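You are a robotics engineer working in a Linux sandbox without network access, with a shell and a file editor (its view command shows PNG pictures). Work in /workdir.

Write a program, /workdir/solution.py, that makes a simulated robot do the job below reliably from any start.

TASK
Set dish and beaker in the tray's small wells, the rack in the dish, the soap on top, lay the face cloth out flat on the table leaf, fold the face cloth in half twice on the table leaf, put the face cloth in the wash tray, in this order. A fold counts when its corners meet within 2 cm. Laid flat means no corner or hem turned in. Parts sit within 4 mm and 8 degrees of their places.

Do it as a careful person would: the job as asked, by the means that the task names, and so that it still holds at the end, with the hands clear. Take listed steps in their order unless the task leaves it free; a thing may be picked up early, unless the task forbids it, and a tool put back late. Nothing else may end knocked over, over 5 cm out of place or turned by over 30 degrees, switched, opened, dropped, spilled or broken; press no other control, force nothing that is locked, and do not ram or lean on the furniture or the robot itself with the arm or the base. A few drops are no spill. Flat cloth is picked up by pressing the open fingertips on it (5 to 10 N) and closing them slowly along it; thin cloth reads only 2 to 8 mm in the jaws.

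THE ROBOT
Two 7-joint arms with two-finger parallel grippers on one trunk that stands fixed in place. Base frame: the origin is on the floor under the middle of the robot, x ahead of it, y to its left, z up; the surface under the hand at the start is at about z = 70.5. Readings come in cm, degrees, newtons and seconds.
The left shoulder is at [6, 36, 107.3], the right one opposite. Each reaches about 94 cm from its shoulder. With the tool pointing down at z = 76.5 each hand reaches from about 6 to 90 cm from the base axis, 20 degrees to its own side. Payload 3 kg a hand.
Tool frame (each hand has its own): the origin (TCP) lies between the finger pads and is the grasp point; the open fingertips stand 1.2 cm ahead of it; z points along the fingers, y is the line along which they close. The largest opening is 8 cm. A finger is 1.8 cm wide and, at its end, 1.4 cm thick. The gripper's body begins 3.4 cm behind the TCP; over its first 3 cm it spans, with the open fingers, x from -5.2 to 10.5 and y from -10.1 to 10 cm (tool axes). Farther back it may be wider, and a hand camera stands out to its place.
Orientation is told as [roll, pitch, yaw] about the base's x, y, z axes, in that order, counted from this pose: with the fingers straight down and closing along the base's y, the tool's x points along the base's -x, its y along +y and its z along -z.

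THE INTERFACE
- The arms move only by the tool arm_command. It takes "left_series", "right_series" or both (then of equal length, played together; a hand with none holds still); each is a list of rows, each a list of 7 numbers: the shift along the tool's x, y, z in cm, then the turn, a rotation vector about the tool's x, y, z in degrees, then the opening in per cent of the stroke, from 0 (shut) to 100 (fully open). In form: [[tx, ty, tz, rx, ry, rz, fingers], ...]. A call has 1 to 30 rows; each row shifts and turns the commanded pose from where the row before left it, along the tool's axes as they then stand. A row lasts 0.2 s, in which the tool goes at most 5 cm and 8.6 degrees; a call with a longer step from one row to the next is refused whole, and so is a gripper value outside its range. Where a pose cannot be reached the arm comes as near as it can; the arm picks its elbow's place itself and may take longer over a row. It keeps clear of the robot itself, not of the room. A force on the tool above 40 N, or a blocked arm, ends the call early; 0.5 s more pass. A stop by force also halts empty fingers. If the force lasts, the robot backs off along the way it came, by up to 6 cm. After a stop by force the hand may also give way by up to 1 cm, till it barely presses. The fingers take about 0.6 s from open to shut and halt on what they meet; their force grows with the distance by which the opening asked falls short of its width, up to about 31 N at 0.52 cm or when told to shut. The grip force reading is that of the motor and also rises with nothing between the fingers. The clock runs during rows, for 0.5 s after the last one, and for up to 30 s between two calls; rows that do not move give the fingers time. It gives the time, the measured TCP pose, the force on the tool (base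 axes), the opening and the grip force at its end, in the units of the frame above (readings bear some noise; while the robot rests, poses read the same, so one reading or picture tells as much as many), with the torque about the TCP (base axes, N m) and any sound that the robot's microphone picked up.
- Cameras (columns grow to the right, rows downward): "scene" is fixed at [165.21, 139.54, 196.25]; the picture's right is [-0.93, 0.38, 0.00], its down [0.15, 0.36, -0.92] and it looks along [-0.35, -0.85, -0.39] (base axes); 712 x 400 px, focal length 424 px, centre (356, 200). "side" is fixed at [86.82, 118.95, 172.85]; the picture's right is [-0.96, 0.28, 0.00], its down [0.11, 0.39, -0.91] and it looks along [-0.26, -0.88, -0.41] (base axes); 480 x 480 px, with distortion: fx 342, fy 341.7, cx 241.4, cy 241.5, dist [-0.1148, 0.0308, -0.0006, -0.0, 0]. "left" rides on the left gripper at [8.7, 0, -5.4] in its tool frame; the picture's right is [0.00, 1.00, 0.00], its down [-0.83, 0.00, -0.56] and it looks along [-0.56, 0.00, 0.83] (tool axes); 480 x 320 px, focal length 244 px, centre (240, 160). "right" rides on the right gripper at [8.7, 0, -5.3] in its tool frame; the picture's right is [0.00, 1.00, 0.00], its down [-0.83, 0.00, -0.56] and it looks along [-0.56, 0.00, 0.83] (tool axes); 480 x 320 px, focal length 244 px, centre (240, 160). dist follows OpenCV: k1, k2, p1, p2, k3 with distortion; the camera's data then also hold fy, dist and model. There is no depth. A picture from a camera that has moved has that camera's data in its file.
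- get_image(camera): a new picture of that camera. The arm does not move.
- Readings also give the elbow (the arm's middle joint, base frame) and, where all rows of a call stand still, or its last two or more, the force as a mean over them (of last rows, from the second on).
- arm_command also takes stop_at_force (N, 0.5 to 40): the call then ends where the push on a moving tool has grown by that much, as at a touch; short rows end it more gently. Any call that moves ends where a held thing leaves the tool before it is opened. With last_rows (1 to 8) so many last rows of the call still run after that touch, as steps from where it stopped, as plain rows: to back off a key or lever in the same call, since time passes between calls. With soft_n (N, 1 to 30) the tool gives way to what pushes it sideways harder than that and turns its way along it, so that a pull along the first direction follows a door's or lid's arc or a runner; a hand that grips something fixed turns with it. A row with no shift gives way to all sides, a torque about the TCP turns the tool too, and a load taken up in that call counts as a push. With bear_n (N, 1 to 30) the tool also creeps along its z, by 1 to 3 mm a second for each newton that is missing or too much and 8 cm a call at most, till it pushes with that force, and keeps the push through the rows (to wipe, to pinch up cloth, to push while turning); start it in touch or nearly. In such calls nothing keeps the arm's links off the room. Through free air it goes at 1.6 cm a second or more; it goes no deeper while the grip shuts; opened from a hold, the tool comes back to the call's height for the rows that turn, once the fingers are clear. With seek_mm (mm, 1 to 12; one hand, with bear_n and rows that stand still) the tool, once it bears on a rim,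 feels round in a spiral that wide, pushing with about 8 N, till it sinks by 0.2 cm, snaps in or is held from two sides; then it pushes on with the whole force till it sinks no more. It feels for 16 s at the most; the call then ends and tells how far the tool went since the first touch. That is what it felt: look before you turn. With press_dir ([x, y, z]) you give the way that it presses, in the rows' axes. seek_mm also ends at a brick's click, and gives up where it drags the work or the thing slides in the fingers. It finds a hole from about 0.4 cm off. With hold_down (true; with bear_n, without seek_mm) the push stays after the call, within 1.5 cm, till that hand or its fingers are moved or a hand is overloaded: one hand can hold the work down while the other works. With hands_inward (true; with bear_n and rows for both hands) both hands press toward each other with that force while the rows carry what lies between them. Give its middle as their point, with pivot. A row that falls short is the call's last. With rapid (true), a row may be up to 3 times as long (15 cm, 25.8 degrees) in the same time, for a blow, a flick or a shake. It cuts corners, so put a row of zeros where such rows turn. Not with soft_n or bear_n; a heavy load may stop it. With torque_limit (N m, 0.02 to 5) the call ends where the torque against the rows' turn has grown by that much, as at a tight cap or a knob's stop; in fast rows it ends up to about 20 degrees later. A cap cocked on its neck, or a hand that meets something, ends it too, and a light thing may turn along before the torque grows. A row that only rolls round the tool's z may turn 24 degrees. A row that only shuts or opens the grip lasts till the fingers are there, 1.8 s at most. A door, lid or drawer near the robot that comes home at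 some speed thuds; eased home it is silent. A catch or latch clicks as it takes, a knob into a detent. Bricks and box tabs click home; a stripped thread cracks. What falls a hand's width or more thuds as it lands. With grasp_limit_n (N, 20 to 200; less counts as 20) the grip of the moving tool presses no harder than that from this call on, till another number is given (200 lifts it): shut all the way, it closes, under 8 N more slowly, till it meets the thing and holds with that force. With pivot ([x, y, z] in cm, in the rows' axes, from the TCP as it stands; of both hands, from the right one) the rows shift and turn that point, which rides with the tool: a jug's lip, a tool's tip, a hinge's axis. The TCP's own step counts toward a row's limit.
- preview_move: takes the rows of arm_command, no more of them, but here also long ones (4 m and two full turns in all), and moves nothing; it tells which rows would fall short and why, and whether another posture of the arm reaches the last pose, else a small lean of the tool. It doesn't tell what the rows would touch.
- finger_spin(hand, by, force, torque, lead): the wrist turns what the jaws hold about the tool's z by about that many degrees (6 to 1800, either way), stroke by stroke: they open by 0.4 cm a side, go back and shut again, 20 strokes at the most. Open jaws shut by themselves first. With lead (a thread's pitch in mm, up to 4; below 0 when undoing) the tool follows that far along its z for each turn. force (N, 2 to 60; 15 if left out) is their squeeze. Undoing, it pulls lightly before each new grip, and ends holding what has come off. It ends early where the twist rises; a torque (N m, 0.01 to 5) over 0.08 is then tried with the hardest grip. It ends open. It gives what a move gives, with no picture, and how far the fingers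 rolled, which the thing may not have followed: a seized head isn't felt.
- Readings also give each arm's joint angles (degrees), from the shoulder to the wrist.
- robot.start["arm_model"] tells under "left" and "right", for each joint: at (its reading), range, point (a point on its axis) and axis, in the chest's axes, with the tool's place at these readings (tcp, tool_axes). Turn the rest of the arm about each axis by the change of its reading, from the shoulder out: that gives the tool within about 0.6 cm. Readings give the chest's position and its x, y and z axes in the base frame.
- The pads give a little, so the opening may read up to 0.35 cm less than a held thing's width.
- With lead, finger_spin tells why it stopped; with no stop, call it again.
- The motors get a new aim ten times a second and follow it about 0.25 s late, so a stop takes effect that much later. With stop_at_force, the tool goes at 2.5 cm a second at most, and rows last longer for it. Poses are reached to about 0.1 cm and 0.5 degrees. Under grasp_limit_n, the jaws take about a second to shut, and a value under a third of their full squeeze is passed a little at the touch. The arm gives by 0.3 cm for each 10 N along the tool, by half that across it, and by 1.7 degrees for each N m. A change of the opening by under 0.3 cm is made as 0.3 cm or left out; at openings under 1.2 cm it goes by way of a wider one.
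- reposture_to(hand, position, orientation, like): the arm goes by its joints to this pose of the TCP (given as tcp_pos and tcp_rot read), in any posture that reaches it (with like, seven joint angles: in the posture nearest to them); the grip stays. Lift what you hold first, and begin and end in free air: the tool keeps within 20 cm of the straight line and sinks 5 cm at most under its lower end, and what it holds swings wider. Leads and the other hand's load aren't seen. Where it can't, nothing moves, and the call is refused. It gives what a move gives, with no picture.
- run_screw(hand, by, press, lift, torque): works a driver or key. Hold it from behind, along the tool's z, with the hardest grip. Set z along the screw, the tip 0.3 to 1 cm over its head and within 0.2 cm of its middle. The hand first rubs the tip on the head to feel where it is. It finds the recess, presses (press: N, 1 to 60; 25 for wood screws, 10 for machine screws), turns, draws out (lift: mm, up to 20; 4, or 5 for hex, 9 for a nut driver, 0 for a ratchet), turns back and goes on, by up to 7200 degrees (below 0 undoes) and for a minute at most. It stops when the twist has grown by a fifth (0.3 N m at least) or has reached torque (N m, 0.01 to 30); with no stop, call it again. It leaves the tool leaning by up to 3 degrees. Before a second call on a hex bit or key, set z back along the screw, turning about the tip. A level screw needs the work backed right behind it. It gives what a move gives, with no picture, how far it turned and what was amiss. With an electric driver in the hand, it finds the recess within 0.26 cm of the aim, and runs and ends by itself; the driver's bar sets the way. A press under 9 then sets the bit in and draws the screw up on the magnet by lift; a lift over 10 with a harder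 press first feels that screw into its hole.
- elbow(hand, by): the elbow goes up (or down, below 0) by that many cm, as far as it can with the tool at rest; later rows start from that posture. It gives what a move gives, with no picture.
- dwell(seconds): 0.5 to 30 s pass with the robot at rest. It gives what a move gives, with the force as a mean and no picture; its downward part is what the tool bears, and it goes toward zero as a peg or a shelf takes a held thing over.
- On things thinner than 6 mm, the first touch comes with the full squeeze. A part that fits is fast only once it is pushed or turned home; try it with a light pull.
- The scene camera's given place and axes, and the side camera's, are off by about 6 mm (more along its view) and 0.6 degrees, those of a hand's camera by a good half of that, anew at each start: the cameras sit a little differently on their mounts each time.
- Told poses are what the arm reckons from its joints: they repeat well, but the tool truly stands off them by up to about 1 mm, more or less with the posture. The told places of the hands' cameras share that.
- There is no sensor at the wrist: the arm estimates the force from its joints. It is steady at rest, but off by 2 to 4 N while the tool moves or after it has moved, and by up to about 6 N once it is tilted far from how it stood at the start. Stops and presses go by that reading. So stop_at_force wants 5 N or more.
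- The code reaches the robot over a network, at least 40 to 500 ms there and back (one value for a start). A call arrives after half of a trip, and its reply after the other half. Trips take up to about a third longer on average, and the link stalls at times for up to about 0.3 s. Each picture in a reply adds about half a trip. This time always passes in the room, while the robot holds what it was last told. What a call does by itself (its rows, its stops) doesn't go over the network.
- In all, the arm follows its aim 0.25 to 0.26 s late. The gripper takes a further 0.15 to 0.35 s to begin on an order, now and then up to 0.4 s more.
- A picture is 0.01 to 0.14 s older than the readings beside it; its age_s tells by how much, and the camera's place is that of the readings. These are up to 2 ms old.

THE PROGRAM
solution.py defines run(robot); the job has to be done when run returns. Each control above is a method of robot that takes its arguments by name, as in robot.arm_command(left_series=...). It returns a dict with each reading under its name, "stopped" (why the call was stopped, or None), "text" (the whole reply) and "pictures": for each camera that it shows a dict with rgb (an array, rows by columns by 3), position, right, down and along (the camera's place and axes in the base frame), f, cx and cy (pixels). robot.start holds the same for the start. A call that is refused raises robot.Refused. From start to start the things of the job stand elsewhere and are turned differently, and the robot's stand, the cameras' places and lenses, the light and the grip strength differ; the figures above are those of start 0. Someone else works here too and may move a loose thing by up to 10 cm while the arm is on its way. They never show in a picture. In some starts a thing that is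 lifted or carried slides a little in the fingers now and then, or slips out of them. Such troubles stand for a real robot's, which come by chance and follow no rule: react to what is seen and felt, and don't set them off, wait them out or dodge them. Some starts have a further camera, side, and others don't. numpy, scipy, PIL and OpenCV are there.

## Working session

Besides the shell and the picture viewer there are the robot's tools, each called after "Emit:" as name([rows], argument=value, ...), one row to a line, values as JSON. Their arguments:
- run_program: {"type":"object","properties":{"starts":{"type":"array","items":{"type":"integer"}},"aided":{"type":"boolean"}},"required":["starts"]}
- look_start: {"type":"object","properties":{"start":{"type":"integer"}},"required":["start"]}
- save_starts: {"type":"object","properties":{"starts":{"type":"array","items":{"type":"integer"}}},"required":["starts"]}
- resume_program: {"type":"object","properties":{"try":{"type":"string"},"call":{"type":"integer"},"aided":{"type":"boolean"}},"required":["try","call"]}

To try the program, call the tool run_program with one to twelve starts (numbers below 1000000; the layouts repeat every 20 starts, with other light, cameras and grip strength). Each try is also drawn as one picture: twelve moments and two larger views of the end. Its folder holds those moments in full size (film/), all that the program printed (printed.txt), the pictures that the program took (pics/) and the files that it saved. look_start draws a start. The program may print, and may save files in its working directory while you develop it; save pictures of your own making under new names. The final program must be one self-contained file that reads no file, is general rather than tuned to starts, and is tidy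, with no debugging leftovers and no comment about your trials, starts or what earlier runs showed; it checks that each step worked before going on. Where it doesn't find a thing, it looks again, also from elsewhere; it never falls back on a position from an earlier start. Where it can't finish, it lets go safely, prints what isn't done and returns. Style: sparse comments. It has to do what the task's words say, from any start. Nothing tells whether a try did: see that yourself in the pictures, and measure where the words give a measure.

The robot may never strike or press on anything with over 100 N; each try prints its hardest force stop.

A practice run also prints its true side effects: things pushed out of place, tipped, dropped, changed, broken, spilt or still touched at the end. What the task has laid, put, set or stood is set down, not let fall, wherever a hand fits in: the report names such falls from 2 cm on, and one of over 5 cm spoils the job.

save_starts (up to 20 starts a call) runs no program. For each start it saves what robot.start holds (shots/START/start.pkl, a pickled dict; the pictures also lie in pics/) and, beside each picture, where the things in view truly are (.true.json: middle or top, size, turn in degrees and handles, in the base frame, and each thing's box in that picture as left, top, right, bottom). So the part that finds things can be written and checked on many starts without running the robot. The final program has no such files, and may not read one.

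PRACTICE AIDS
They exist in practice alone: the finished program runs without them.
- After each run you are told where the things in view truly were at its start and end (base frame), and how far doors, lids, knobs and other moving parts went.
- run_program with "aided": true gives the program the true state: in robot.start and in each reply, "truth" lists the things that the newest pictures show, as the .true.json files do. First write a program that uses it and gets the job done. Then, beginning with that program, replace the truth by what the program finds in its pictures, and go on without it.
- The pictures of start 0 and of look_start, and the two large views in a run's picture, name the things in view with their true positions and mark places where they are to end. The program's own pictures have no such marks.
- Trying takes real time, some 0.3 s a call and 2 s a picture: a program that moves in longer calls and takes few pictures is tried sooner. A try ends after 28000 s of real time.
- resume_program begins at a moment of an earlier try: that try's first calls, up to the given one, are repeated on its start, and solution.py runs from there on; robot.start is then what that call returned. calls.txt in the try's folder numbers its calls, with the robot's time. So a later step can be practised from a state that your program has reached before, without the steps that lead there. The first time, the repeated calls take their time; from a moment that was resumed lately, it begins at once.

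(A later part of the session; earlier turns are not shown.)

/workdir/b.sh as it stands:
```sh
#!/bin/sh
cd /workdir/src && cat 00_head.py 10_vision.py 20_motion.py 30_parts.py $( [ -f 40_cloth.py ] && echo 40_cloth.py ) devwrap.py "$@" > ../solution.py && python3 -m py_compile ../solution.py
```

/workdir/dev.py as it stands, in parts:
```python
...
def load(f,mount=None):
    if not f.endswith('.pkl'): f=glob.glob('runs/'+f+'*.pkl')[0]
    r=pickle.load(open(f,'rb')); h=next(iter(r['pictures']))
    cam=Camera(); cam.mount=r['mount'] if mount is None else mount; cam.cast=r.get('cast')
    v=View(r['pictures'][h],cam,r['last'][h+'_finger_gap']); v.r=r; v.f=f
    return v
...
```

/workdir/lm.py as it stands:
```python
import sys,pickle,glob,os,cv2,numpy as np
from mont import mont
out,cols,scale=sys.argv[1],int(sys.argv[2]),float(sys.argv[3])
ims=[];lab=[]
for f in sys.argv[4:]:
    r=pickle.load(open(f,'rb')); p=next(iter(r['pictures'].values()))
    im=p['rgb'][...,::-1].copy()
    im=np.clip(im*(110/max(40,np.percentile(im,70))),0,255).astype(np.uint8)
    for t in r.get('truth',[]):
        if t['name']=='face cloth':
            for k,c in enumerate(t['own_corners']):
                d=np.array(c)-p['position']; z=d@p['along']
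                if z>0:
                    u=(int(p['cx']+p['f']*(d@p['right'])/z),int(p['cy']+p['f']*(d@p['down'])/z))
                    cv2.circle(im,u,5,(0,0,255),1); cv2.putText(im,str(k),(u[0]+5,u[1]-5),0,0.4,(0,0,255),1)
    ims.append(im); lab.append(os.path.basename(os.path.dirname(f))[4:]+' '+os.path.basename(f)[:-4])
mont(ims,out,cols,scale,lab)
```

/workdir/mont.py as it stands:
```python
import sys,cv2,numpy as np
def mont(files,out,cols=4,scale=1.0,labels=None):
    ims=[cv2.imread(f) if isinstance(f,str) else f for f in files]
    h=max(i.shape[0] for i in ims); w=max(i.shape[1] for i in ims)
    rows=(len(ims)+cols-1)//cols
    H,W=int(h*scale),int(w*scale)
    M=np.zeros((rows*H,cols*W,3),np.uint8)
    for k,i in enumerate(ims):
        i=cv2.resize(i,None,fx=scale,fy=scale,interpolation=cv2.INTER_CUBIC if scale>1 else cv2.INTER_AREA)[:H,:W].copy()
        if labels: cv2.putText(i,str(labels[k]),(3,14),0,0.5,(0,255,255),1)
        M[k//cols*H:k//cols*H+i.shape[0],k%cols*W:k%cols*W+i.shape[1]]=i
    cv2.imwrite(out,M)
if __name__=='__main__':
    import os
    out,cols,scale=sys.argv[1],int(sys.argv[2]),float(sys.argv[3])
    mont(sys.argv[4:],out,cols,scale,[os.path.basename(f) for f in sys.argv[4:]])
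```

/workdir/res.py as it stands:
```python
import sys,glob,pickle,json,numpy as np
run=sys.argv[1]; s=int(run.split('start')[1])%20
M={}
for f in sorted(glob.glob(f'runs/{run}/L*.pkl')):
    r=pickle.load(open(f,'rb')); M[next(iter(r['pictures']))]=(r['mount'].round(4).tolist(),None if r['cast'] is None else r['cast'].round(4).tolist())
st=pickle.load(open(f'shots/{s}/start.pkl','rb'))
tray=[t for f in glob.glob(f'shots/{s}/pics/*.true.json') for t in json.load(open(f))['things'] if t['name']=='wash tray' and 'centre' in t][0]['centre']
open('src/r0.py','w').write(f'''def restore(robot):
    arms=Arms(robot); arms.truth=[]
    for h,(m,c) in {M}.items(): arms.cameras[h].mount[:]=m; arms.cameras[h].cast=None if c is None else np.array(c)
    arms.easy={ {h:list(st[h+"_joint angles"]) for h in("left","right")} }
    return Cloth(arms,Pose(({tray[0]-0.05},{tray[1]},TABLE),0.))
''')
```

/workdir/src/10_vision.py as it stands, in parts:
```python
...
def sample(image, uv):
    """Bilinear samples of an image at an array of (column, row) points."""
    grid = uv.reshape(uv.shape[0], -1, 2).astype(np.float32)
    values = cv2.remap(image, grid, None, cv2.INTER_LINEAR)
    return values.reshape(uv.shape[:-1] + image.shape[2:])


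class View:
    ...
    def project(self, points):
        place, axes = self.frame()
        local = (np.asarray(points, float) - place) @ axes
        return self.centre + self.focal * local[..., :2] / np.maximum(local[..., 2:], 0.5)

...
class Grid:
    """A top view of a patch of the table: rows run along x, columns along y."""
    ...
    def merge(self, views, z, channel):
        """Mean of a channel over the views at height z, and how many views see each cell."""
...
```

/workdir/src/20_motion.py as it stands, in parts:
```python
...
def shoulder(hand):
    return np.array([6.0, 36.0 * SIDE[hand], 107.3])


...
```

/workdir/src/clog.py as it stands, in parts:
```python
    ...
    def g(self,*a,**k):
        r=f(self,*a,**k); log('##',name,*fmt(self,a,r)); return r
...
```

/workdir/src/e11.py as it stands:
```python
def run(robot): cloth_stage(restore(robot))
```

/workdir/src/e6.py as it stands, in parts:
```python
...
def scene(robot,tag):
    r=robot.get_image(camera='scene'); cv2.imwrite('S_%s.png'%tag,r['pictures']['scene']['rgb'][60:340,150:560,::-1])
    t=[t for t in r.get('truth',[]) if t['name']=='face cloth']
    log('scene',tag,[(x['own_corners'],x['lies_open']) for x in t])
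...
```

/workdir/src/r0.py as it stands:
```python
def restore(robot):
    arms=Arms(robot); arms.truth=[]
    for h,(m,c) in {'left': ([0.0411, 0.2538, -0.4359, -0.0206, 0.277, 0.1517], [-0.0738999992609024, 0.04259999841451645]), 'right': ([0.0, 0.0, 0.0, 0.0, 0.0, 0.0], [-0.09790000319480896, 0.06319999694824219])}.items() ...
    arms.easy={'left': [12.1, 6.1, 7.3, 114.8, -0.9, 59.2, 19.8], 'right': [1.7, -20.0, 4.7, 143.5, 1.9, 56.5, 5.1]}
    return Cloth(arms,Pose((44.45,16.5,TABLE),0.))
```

```bash
cd /workdir; grep '^##\|reach' runs/013_start13/log.txt | cut -c1-330; python3 lm.py v/a.png 5 0.64 runs/013_start13/L*_l_*views_of.pkl
```

```text
## overview n1 area 309 [[31.7, 5.1], [26.5, -8.8], [39.6, -22.8], [46.6, -5.6]] [14.8, 19.2, 18.6, 18.3] misfit 2.2 TRUE ([[32.5, 2.8, 70.8], [27.8, -7.3, 71.0], [39.8, -22.0, 70.8], [36.3, 2.8, 70.8]], 0.35)
## best_pair 4.1 {'left': '(36.9,3.2 a112 f3.9)', 'right': '(39.9,-21.9 a86 f0.1)'} ['(28.0,-4.9 a195 f4.2)', '(27.9,-9.6 a145 f5.3)', '(39.9,-21.9 a86 f0.1)', '(36.9,3.2 a112 f3.9)', '(31.8,3.9 a86 f3.8)', '(27.8,0.0 a125 f4.0)']
## take_corners True {'right': ('(39.9,-21.9 a86 f0.1)', 0.45)}
## carry True [[40.4, -27.6, 72.8]]
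## pull None t221
## overview n4 area 400 [[28.7, 3.2], [27.0, -14.8], [41.4, -29.8], [47.0, -4.4]] [18.1, 20.8, 26.0, 19.9] misfit 2.7 TRUE ([[31.1, 3.9, 70.8], [27.7, -6.6, 71.1], [41.2, -30.5, 70.8], [45.6, -1.5, 70.8]], 0.46)
## best_pair 6.3 {'left': '(31.4,4.5 a72 f1.5)', 'right': '(32.4,-20.6 a179 f2.5)'} ['(41.5,-30.9 a56 f2.3)', '(43.7,-1.2 a51 f6.8)', '(31.4,4.5 a72 f1.5)', '(27.7,0.3 a123 f4.3)', '(27.9,-4.7 a189 f4.1)']
## take_corners True {'left': ('(31.4,4.5 a72 f1.5)', 0.45)}
## carry True [[56.4, -3.4, 72.8]]
## pull None t248
## overview n7 area 487 [[30.0, -1.2], [34.4, -26.5], [39.5, -29.5], [59.2, -2.0]] [25.7, 6.0, 33.9, 29.2] misfit 1.9 TRUE ([[59.0, -2.6, 71.0], [31.2, -1.6, 71.1], [37.9, -30.0, 70.8], [55.7, -6.7, 70.8]], 0.56)
## best_pair 1.0 {'left': '(31.3,-1.7 a95 f0.6)', 'right': '(37.9,-30.1 a74 f0.4)'} ['(37.9,-30.1 a74 f0.4)', '(58.7,-2.8 a24 f4.1)', '(31.3,-1.7 a95 f0.6)']
## take_corners True {'left': ('(31.3,-1.7 a95 f0.6)', 0.45), 'right': ('(37.9,-30.1 a74 f0.4)', 0.45)}
## carry True [[61.6, -3.4, 103.5], [61.6, -27.6, 103.7]]
## carry True [[61.4, -3.5, 104.1], [61.4, -27.5, 104.0]]
## carry True [[61.4, -3.5, 104.0], [61.4, -28.5, 104.0]]
## carry True [[61.4, -3.7, 104.0], [61.5, -29.3, 104.0]]
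## carry True [[31.4, -3.5, 73.1], [31.5, -29.6, 73.1]]
  t292 shift-move 5  ('l', [31.46, -3.3, 79.1], [0.0, 0.4, -45.0], [1.1, 0.9, -0.3], 3.02) ('r', [31.52, -29.77, 78.17], [-15.6, -24.3, 48.6], [-0.9, -1.5, 0.4], 3.02)  right hand out of reach, approached as far as the arm can: row 4 (row 4: the arm would meet the robot's body; short by 1.0 cm and 0.0 degrees)
## lay None t292
  t294 travel-move 14  ('l', [31.41, -3.3, 80.93], [0.0, 0.3, -45.1], [2.0, -0.8, 1.4], 7.98) ('r', [31.51, -29.75, 78.18], [-15.6, -24.3, 48.6], [-1.7, -0.7, 0.4], 7.95)  right hand out of reach, approached as far as the arm can: row 1 (row 1: the arm would meet the robot's body; short by 2.2 cm and 0.0 degrees)
  t295 shift-move 5  ('l', [31.43, -3.31, 82.61], [0.0, 0.3, -45.0], [1.2, 0.6, -0.3], 7.98) ('r', [31.51, -29.77, 78.17], [-15.6, -24.3, 48.6], [-1.2, -0.3, 0.3], 7.95)  right hand out of reach, approached as far as the arm can: row 1 (row 1: the arm would meet the robot's body; short by 2.0 cm and 0.0 degrees)
## overview n11 area 790 [[29.8, -2.2], [29.3, -30.5], [56.4, -31.9], [56.2, -1.8]] [28.4, 27.0, 30.1, 26.4] misfit 0.6 TRUE ([[53.4, -1.8, 70.8], [29.3, -1.7, 70.8], [29.1, -30.6, 70.9], [53.4, -31.5, 70.8]], 0.89)
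## best_pair 2.3 {'left': '(56.1,-1.8 a90 f1.7)', 'right': '(56.1,-31.8 a88 f0.6)'} ['(29.2,-30.6 a82 f0.0)', '(56.1,-31.8 a88 f0.6)', '(56.1,-1.8 a90 f1.7)', '(29.4,-1.6 a80 f0.4)']
## take_corners True {'right': ('(29.4,-1.6 a80 f0.4)', 0.38)}
## carry True [[34.5, -3.6, 72.9]]
## pull None t322
## overview n14 area 780 [[29.9, -1.6], [29.0, -29.9], [56.2, -31.7], [55.6, -1.5]] [28.3, 27.2, 30.1, 25.7] misfit 0.6 TRUE ([[52.7, -1.5, 70.8], [29.8, -1.0, 71.0], [28.6, -29.7, 70.9], [53.4, -31.2, 70.8]], 0.88)
## best_pair 2.2 {'left': '(55.5,-1.2 a87 f1.6)', 'right': '(55.9,-31.6 a87 f0.6)'} ['(28.8,-29.7 a86 f0.0)', '(55.9,-31.6 a87 f0.6)', '(55.5,-1.2 a87 f1.6)', '(29.9,-1.0 a80 f0.9)']
## take_corners True {'left': ('(55.5,-1.2 a87 f1.6)', 0.67), 'right': ('(55.9,-31.6 a87 f0.6)', 0.38)}
## carry True [[28.5, -3.4, 103.8], [28.6, -27.7, 103.8]]
## carry True [[28.5, -3.5, 103.9], [28.4, -27.5, 104.1]]
## carry True [[28.5, -3.5, 104.0], [28.4, -28.5, 104.0]]
## carry True [[28.4, -3.6, 104.0], [28.5, -29.4, 104.0]]
## carry True [[58.3, -3.6, 72.9], [58.3, -29.6, 73.0]]
## lay None t363
## overview n18 area 757 [[34.2, -1.0], [33.9, -30.7], [58.2, -31.2], [61.1, -2.6]] [29.7, 24.3, 28.7, 26.9] misfit 1.6 TRUE ([[62.7, -3.6, 70.8], [34.4, -1.0, 70.8], [34.0, -30.9, 71.0], [55.8, -31.2, 70.8]], 0.86)
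## best_pair 0.4 {'left': '(34.7,-1.1 a90 f0.4)', 'right': '(34.2,-30.9 a86 f0.0)'} ['(34.2,-30.9 a86 f0.0)', '(59.6,-31.3 a82 f0.6)', '(63.2,-2.7 a63 f3.2)', '(34.7,-1.1 a90 f0.4)']
## take_corners True {'left': ('(34.7,-1.1 a90 f0.4)', 0.48), 'right': ('(34.2,-30.9 a86 f0.0)', 0.45)}
## carry True [[61.4, -3.6, 103.6], [61.6, -27.6, 103.8]]
## carry True [[61.4, -3.5, 104.0], [61.4, -27.5, 104.0]]
## carry True [[61.4, -3.5, 104.0], [61.5, -28.5, 104.1]]
## carry True [[61.4, -3.6, 104.0], [61.4, -29.4, 104.0]]
## carry True [[31.9, -3.2, 72.9], [32.0, -29.3, 73.0]]
  t405 shift-move 5  ('l', [31.73, -3.19, 75.4], [0.2, -0.3, -45.1], [1.0, -1.8, 0.9], 3.04) ('r', [31.85, -29.51, 74.38], [-15.5, -24.3, 47.9], [-1.4, 0.0, -0.5], 3.04)  right hand out of reach, approached as far as the arm can: row 2 (row 2: the arm would meet the robot's body; short by 1.1 cm and 0.0 degrees)
## lay None t404
  t407 travel-move 15  ('l', [31.73, -3.14, 77.39], [0.5, 0.0, -45.0], [-0.6, 1.3, -0.6], 8.0) ('r', [31.85, -29.5, 74.38], [-15.5, -24.3, 47.9], [-2.4, -0.2, -0.3], 8.0)  right hand out of reach, approached as far as the arm can: row 1 (row 1: the arm would meet the robot's body; short by 2.2 cm and 0.0 degrees)
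  t408 shift-move 6  ('l', [31.74, -3.14, 79.15], [0.5, 0.0, -45.0], [0.9, 0.9, -0.7], 8.0) ('r', [31.85, -29.5, 74.38], [-15.5, -24.3, 47.9], [-2.5, 0.6, -0.6], 8.0)  right hand out of reach, approached as far as the arm can: row 1 (row 1: the arm would meet the robot's body; short by 2.0 cm and 0.0 degrees)
  t415 travel-move 17  ('l', [44.3, 35.63, 99.64], [-6.3, 10.8, 1.9], [0.0, 2.9, -0.5], 8.0) ('r', [35.34, -27.63, 87.47], [12.6, 0.2, 20.6], [-0.2, 2.0, 0.4], 8.0)  right hand out of reach, approached as far as the arm can: row 7 (row 7: joint 5, 6 at its end (1 is at the shoulder); short by 0.9 cm and 2.0 degrees)
  t417 travel-move 10  ('l', [44.85, 33.6, 99.51], [-7.1, 12.2, 2.2], [-0.1, 2.9, 0.3], 8.0) ('r', [35.48, -27.6, 87.57], [12.6, -0.2, 20.2], [0.4, -0.5, -0.6], 8.0)  right hand out of reach, approached as far as the arm can: row 1 (row 1: joint 5, 6 at its end (1 is at the shoulder); short by 1.1 cm and 2.0 degrees)
  t418 shift-move 3  ('l', [44.81, 33.6, 99.57], [-7.2, 12.2, 2.2], [1.3, 1.2, 1.0], 8.0) ('r', [35.38, -27.65, 88.38], [11.9, -1.3, 20.2], [0.3, 1.0, 0.4], 8.0)  right hand out of reach, approached as far as the arm can: row 1 (row 1: joint 5, 6 at its end (1 is at the shoulder); short by 0.9 cm and 1.0 degrees)
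## overview n24 area 799 [[30.0, -2.0], [29.8, -30.3], [56.7, -31.9], [56.9, -1.7]] [28.4, 27.0, 30.3, 27.0] misfit 0.8 TRUE ([[54.3, -1.9, 70.8], [29.4, -2.3, 71.1], [29.0, -30.7, 71.2], [53.7, -31.5, 70.8]], 0.91)
## best_pair 2.4 {'left': '(56.8,-1.7 a89 f1.7)', 'right': '(56.2,-32.6 a79 f0.7)'} ['(28.9,-30.7 a74 f0.4)', '(56.2,-32.6 a79 f0.7)', '(56.8,-1.7 a89 f1.7)', '(29.7,-2.2 a92 f0.5)']
## take_corners True {'right': ('(29.7,-2.2 a92 f0.5)', 0.35)}
## carry True [[34.4, -3.6, 72.8]]
## pull None t450
## overview n27 area 789 [[31.1, -0.7], [29.0, -29.7], [56.6, -31.7], [56.4, -1.7]] [29.1, 27.7, 29.9, 25.4] misfit 0.5 TRUE ([[53.6, -1.7, 70.8], [30.8, -0.5, 71.1], [28.7, -29.7, 70.9], [53.7, -31.3, 70.8]], 0.89)
## best_pair 2.4 {'left': '(31.0,-0.5 a83 f0.6)', 'right': '(28.9,-29.5 a89 f0.0)'} ['(28.9,-29.5 a89 f0.0)', '(56.2,-31.8 a87 f0.6)', '(56.1,-1.4 a88 f1.8)', '(31.0,-0.5 a83 f0.6)']
## take_corners True {'left': ('(31.0,-0.5 a83 f0.6)', 0.4), 'right': ('(28.9,-29.5 a89 f0.0)', 0.45)}
## carry True [[61.4, -3.2, 103.8], [61.5, -27.4, 103.8]]
## carry True [[61.4, -3.5, 104.0], [61.5, -27.4, 104.0]]
## carry True [[61.5, -3.5, 104.0], [61.4, -28.5, 104.0]]
## carry True [[61.4, -3.7, 104.0], [61.4, -29.3, 104.0]]
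## carry True [[31.8, -3.4, 72.9], [31.9, -29.4, 72.8]]
  t491 shift-move 5  ('l', [31.76, -3.19, 75.45], [0.2, -0.1, -45.0], [0.5, -0.5, -0.1], 2.99) ('r', [31.82, -29.65, 74.64], [-16.1, -24.6, 48.3], [0.6, -0.4, -0.8], 3.02)  right hand out of reach, approached as far as the arm can: row 2 (row 2: the arm would meet the robot's body; short by 0.9 cm and 0.0 degrees)
## lay None t490
  t492 travel-move 15  ('l', [31.82, -3.19, 77.51], [0.1, 0.2, -45.1], [1.4, 1.3, 1.0], 7.95) ('r', [31.84, -29.64, 74.62], [-16.1, -24.7, 48.3], [-0.1, 0.1, 2.2], 8.0)  right hand out of reach, approached as far as the arm can: row 1 (row 1: the arm would meet the robot's body; short by 2.2 cm and 0.0 degrees)
  t493 shift-move 6  ('l', [31.82, -3.19, 79.21], [0.1, 0.1, -45.1], [0.4, 1.1, -1.7], 7.95) ('r', [31.84, -29.66, 74.62], [-16.1, -24.7, 48.3], [-0.6, 0.8, 1.9], 8.0)  right hand out of reach, approached as far as the arm can: row 1 (row 1: the arm would meet the robot's body; short by 2.0 cm and 0.0 degrees)
  t502 travel-move 17  ('l', [43.28, 39.87, 99.73], [-4.6, 8.0, 1.4], [0.1, 2.2, 0.8], 7.95) ('r', [33.74, -27.91, 85.87], [10.4, -18.0, 18.3], [-0.8, 0.4, -1.2], 8.0)  right hand out of reach, approached as far as the arm can: row 6 (row 6: joint 4 at its end (1 is at the shoulder); short by 1.8 cm and 4.0 degrees)
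## overview n33 area 874 [[29.9, -2.5], [29.9, -31.2], [59.5, -31.6], [59.4, -1.7]] [28.7, 29.6, 29.9, 29.4] misfit 0.5 TRUE ([[58.9, -1.8, 70.8], [29.3, -2.4, 70.9], [29.4, -31.4, 71.1], [59.1, -31.6, 70.8]], 1.0)
## take_corners False {'left': ('(59.4,-1.7 a90 f0.0)', 3.04), 'right': ('(59.5,-31.6 a90 f0.0)', 3.02)}
## fold_once False t535
## overview n37 area 864 [[30.1, -2.1], [30.5, -31.9], [59.8, -30.9], [59.0, -2.0]] [29.9, 29.3, 28.9, 28.9] misfit 0.6 TRUE ([[59.3, -1.9, 71.0], [30.1, -2.0, 71.0], [30.5, -32.0, 70.9], [59.8, -30.4, 70.8]], 0.97)
## take_corners True {'left': ('(59.0,-2.0 a90 f0.0)', 0.45), 'right': ('(59.8,-30.9 a90 f0.0)', 0.34)}
## carry True [[33.9, -4.7, 73.3], [34.2, -30.6, 73.1]]
## fold_once True t569
  t571 travel-move 23  ('l', [37.05, -4.27, 86.82], [-4.5, 8.1, -103.1], [-1.4, 1.0, 0.4], 8.0) ('r', [36.88, -30.81, 86.38], [3.8, 7.5, 109.6], [-1.1, 0.6, -1.3], 8.0)  right hand out of reach, approached as far as the arm can: row 6 (row 6: joint 5, 6 at its end (1 is at the shoulder); short by 0.6 cm and 4.0 degrees)
  t572 shift-move 3  ('l', [37.08, -4.24, 88.82], [-4.5, 8.1, -103.0], [1.5, 1.1, -0.5], 8.0) ('r', [36.89, -30.76, 86.62], [3.3, 7.5, 109.9], [0.9, 1.8, -1.5], 8.0)  right hand out of reach, approached as far as the arm can: row 1 (row 1: joint 5, 6 at its end (1 is at the shoulder); short by 1.8 cm and 0.0 degrees)
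## overview n41 area 372 [[30.1, -2.5], [31.6, -32.5], [44.1, -31.8], [42.2, -1.9]] [30.1, 12.5, 29.9, 12.1] misfit 0.8 TRUE ([[35.9, -4.4, 73.5], [30.2, -2.3, 70.9], [31.4, -32.0, 70.9], [36.6, -31.5, 72.4]], 0.43)
## take_side True 0.74 [36.37, -5.07, 72.38]
## carry True [[37.4, -25.7, 74.0]]
## fold_again True t603
## overview n44 area 206 [[30.0, -15.5], [30.0, -30.5], [44.3, -30.3], [43.1, -15.4]] [15.0, 14.3, 14.9, 13.2] misfit 1.3 TRUE ([[33.8, -30.4, 72.7], [32.3, -29.5, 75.1], [31.6, -29.9, 70.8], [35.0, -30.3, 72.3]], 0.23)
## take_side True 2.11 [36.64, -19.25, 73.25]
## carry True [[40.5, 20.2, 74.2]]
## stow True t628
## overview n47 area 194 [[33.5, 22.7], [33.9, 8.1], [48.3, 9.4], [46.4, 22.8]] [14.6, 14.5, 13.5, 12.9] misfit 0.8 TRUE ([[37.5, 8.2, 73.3], [36.4, 9.8, 75.4], [35.5, 8.1, 71.4], [39.3, 8.6, 72.8]], 0.22)
```

```bash
cd /workdir && python3 lm.py v/a.png 4 0.8 $(ls runs/013_start13/L*_r_*views_of.pkl); grep -n 'force\|stop' runs/013_start13/log.txt | cut -c1-330 | head; sed -n '/t52[0-9]/,/t57[0-9]/p' runs/013_start13/log.txt | grep -v '^##\|^look' | cut -c1-210
```

```text
234:  t618 pinch-grip 3 {'bear_n': 7} ('l', [36.64, -19.25, 73.25], [-0.1, 0.2, 0.4], [0.3, -0.2, 4.3], 2.11) stopped in row 2 (left hand): the held thing left the tool; the commanded pose is now the 
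  t526 pinch-grip 3 {'bear_n': 7} ('l', [57.37, -3.66, 72.11], [0.4, -0.2, -133.0], [0.7, -2.7, 7.3], 0.45) ('r', [57.51, -29.72, 72.08], [-0.1, 0.2, 132.3], [-1.1, 2.7, 6.9], 0.19) 
  t533 let_go-grip 1  ('l', [57.36, -3.7, 72.22], [0.4, -0.2, -133.0], [2.7, 0.6, 2.5], 3.04) ('r', [57.5, -29.7, 72.19], [0.0, 0.2, 132.2], [-0.8, 0.8, 2.6], 3.01) 
  t535 shift-move 5  ('l', [57.32, -3.53, 78.7], [0.0, 0.1, -133.0], [1.7, 1.4, -0.6], 3.04) ('r', [57.43, -29.85, 78.75], [0.0, 0.2, 132.2], [0.2, 1.8, -0.5], 3.02) 
  t540 travel-move 22  ('l', [53.98, -3.41, 98.77], [-25.7, 34.0, 0.4], [1.6, 0.1, -0.3], 8.0) ('r', [54.1, -30.13, 98.69], [26.3, 34.3, -0.1], [1.6, 0.4, 1.1], 7.97) 
  t547 travel-move 22  ('l', [57.46, -3.79, 80.03], [0.1, -0.3, -134.3], [0.9, 1.3, 0.8], 3.78) ('r', [58.2, -29.39, 80.1], [0.0, -0.1, 136.4], [-1.5, 0.4, 1.0], 3.84) 
  t550 pinch-move 7  ('l', [57.63, -3.43, 72.65], [0.0, -0.2, -134.7], [0.6, 0.3, 1.1], 3.78) ('r', [58.02, -28.61, 72.63], [0.0, 0.2, 138.8], [0.1, 1.5, 2.0], 3.84) 
  t552 pinch-grip 4 {'bear_n': 7} ('l', [57.69, -3.45, 72.09], [0.0, -0.3, -134.7], [-0.2, 0.4, 5.2], 3.78) ('r', [58.01, -28.62, 72.24], [0.1, 0.3, 138.8], [-0.2, 0.8, 1.8], 3.84) 
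  t554 pinch-grip 3 {'bear_n': 7} ('l', [57.68, -3.59, 72.07], [0.2, -0.2, -134.8], [2.3, -2.8, 4.9], 0.45) ('r', [58.04, -28.46, 72.12], [0.1, 0.0, 138.9], [-0.8, 4.1, 6.0], 0.34) 
  t558 carry-move 17  ('l', [33.9, -4.74, 73.27], [0.5, -0.4, -134.8], [2.7, -11.9, 2.5], 0.45) ('r', [34.16, -30.61, 73.09], [-0.4, -0.1, 139.0], [0.1, 13.2, 3.9], 0.34) 
  t566 let_go-grip 1  ('l', [33.83, -5.12, 73.39], [0.9, -0.7, -134.8], [1.7, 1.2, 2.4], 3.04) ('r', [34.08, -30.31, 73.2], [-0.7, -0.4, 139.0], [1.2, 1.5, 2.1], 3.02) 
  t569 shift-move 5  ('l', [33.9, -4.41, 80.15], [0.0, -0.1, -134.8], [-1.8, 1.3, -2.3], 3.04) ('r', [34.22, -30.88, 80.04], [0.0, 0.0, 138.9], [-0.1, 1.0, -0.8], 3.02) 
  t571 travel-move 23  ('l', [37.05, -4.27, 86.82], [-4.5, 8.1, -103.1], [-1.4, 1.0, 0.4], 8.0) ('r', [36.88, -30.81, 86.38], [3.8, 7.5, 109.6], [-1.1, 0.6, -1.3], 8.0)  right hand out of reach, approached as f
```

View /workdir/v/a.png

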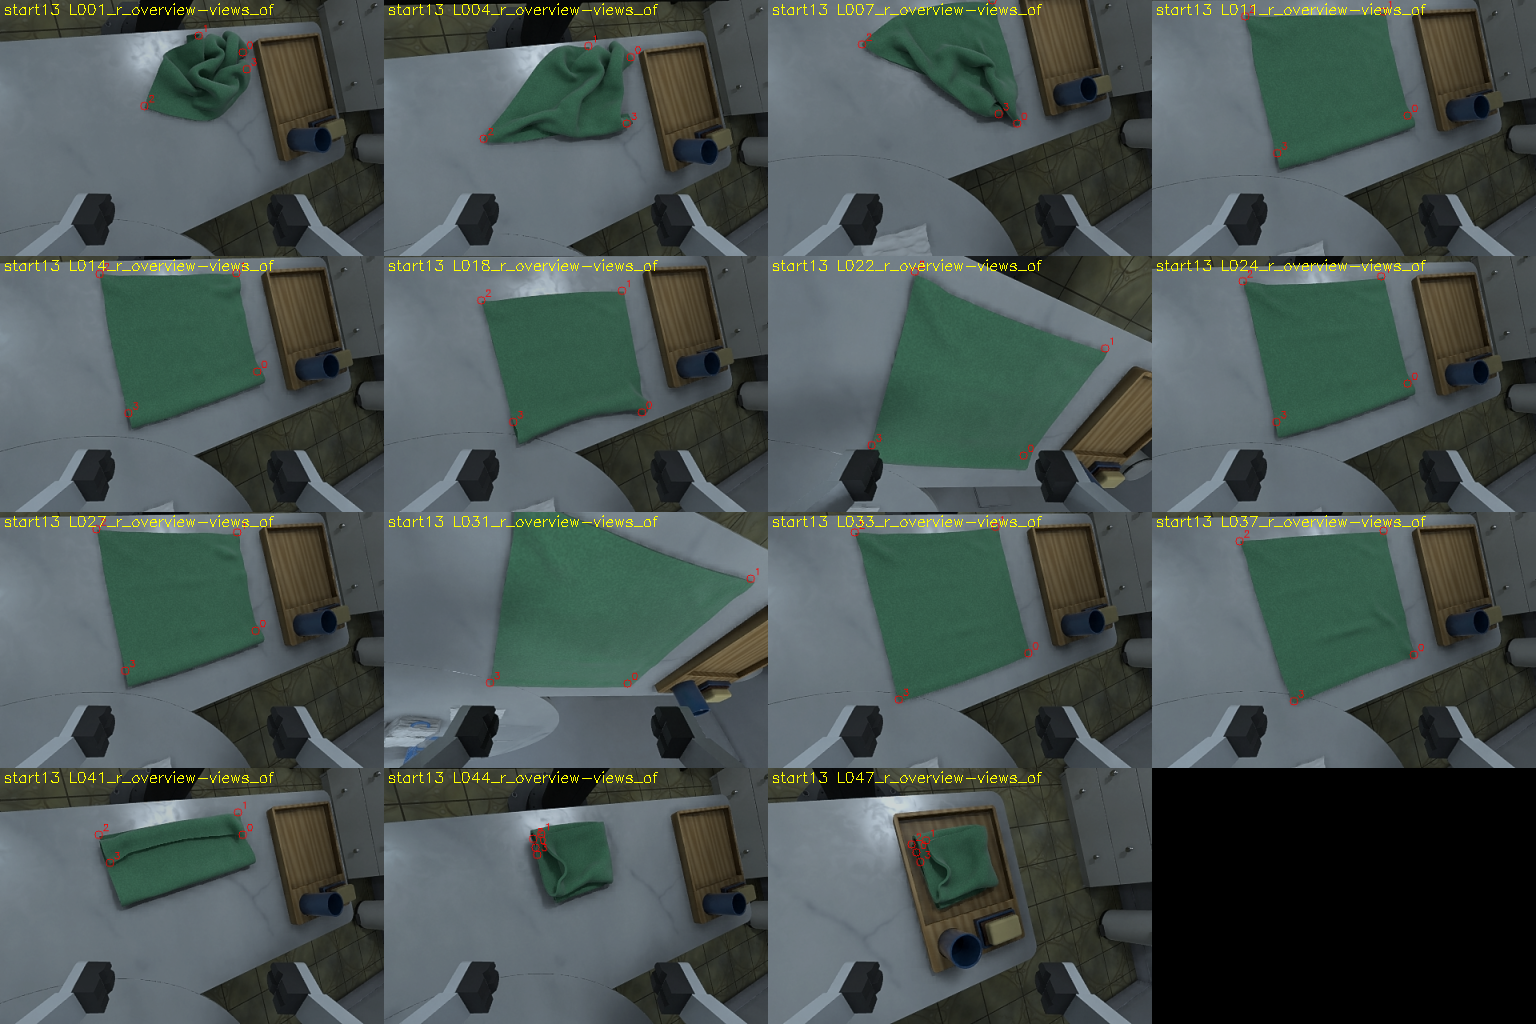

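```bash
cd /workdir && grep -n 'let_go-grip' -B1 runs/013_start13/log.txt | grep -v '^--\|##' | cut -c1-60 | tr '\n' ' ' | cut -c1-1500; echo; grep -v 'get_image\|arm_command' runs/013_start13/calls.txt; cat runs/013_start13/printed.txt; ls runs/013_start13/film; python3 - <<'E'
import pickle,numpy as np,glob
st=pickle.load(open('/workdir/shots/13/start.pkl','rb'))
for h in('left','right'):
    m=st['arm_model'][h]; print(h,{k:v for k,v in m.items() if k!='joints'})
    for j in m['joints']: print(j)
for f in sorted(glob.glob('/workdir/runs/013_start13/L*_r_*.pkl')):
    r=pickle.load(open(f,'rb'))['last']; print(f[-32:-14],r['right_tcp_pos'],r['right_tcp_rot'],r['right_joint angles'])
E
```

```text
14:  t219 let_go-grip 1  ('r', [40.42, -27.64, 72.79], [0.1, 30:  t247 let_go-grip 1  ('l', [56.37, -3.42, 72.68], [0.3,  55:  t290 let_go-grip 1  ('l', [31.46, -3.73, 73.25], [-0.5, 73:  t321 let_go-grip 1  ('r', [34.43, -3.57, 72.88], [0.1,  98:  t362 let_go-grip 1  ('l', [58.23, -3.74, 72.9], [0.4, - 123:  t404 let_go-grip 1  ('l', [31.79, -3.18, 72.84], [0.2, 146:  t449 let_go-grip 1  ('r', [34.41, -3.62, 72.76], [0.1, 171:  t489 let_go-grip 1  ('l', [31.96, -3.69, 73.02], [-0.1 188-  t526 pinch-grip 3 {'bear_n': 7} ('l', [57.37, -3.66, 7 189:  t533 let_go-grip 1  ('l', [57.36, -3.7, 72.22], [0.4,  206:  t566 let_go-grip 1  ('l', [33.83, -5.12, 73.39], [0.9, 223:  t602 let_go-grip 1  ('r', [37.47, -25.68, 73.92], [0.1 238:  t626 let_go-grip 1  ('l', [40.44, 20.22, 74.14], [-0.4 

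160 299.1 s reposture_to
161 301.4 s reposture_to
207 410.2 s reposture_to
208 412.7 s reposture_to
214 419.9 s reposture_to
215 424.9 s reposture_to
245 495.2 s reposture_to
246 498.3 s reposture_to
275 576.7 s reposture_to
276 579.7 s reposture_to
done 631.7 1721
00_0s.png
01_25s.png
02_55s.png
03_91s.png
04_119s.png
05_150s.png
06_188s.png
07_238s.png
08_305s.png
09_429s.png
10_535s.png
11_633s.png
left {'at': [12.12, 6.1, 7.31, 114.76, -0.87, 59.17, 19.84], 'range': [[-164.0, 164.0], [-99.0, 99.0], [-164.0, 164.0], [6.0, 174.0], [-164.0, 164.0], [-33.0, 179.0], [-209.0, 119.0]], 'point': [[6.0, 36.0, 0.0], [6.0, 36.0, 0.0], [9.28, 35.3, 31.42], [17.02, 32.56, 30.55], [52.06, 20.05, 17.97], [52.06, 20.05, 17.97], [60.34, 17.05, 7.27]], 'axis': [[0.0, 0.0, -1.0], [0.21, 0.9777, 0.0], [-0.1039, 0.0223, -0.9943], [0.332, 0.9432, -0.0135], [-0.8078, 0.2917, 0.5122], [0.3394, 0.9407, -0.0005], [-0.0002, 0.0006, 1.0]], 'slides': [False, False, False, False, False, False, False], 'tcp': [60.34, 17.05, -2.73], 'tool_axes': [[-1.0, 0.0, -0.0002], [0.0, 1.0, -0.0006], [0.0002, -0.0006, -1.0]]}Traceback (most recent call last):
  File "<stdin>", line 5, in <module>
KeyError: 'joints'
```

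```bash
cd /workdir
python3 - <<'E'
import os; os.chdir('/workdir')
exec(open('dev.py').read())
ims=[]
for f,X,ty in (('006_start4/L005',55.5,16.5),('013_start13/L031',45.5,16.5),('008_start5/L006',55.5,26.5)):
    v=load(f); g=Grid((X-5,ty-75),(X+45,ty-15),0.11)
    im=np.clip(g.merge([v],70.5,lambda v:v.image[...,1])[0]*170,0,255).astype(np.uint8); im=cv2.cvtColor(im,cv2.COLOR_GRAY2BGR)
    for x in (17.5,23,28): r=int((x+5)/0.11); cv2.line(im,(0,r),(20,r),(0,0,255))
    for y in (-48,-35): c=int((y+75)/0.11); cv2.line(im,(c,0),(c,250),(0,0,255))
    ims.append(im)
mont(ims,'v/a.png',3,0.9,['a','b','c'])
E
```

```text
(no output)
```

View /workdir/v/a.png

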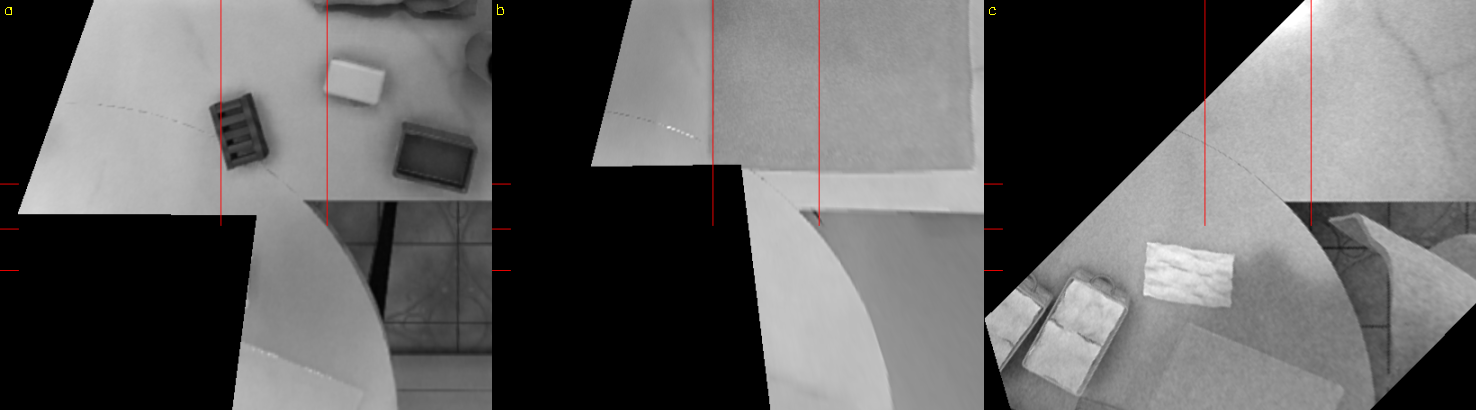

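```bash
cd /workdir && python3 - <<'E'
import os; os.chdir('/workdir')
exec(open('dev.py').read())
for f,X,ty in (('008_start5/L000',55.5,26.5),('008_start5/L011',55.5,26.5),('009_start9/L000',60.5,21.5),('013_start13/L000',45.5,16.5),('013_start13/L001',45.5,16.5)):
    v=load(f)
    for y in (-16,-54):
        xs=np.arange(-26,26,0.1); p=np.c_[X+xs,np.full(len(xs),ty+y),np.full(len(xs),70.5)]
        uv=v.project(p)[None]; g=sample(v.smooth[...,1].copy(),uv)[0]; ok=sample(v.clear,uv)[0]>0.9
        d=np.gradient(g)*ok; print(f,y,'near %.1f'%xs[:120][d[:120].argmax()],'far %.1f'%xs[-120:][d[-120:].argmin()],end=' | ')
    print()
for t in json.load(open(glob.glob('shots/5/pics/*scene.true.json')[0]))['things']:
    if t['name']=='table leaf': print(t)
E
```

```text
008_start5/L000 -16 near -19.5 far 19.2 | 008_start5/L000 -54 near -19.6 far 14.0 | 
008_start5/L011 -16 near -19.5 far 14.1 | 008_start5/L011 -54 near -19.6 far 14.2 | 
009_start9/L000 -16 near -19.3 far 14.0 | 009_start9/L000 -54 near -19.2 far 14.4 | 
013_start13/L000 -16 near -19.6 far 19.5 | 013_start13/L000 -54 near -19.4 far 15.4 | 
013_start13/L001 -16 near -19.2 far 14.0 | 013_start13/L001 -54 near -19.4 far 14.0 | 
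{'name': 'table leaf', 'top': [55.5, -19.5, 70.5], 'size': [117.0, 35.0], 'yaw': -90.0}
```

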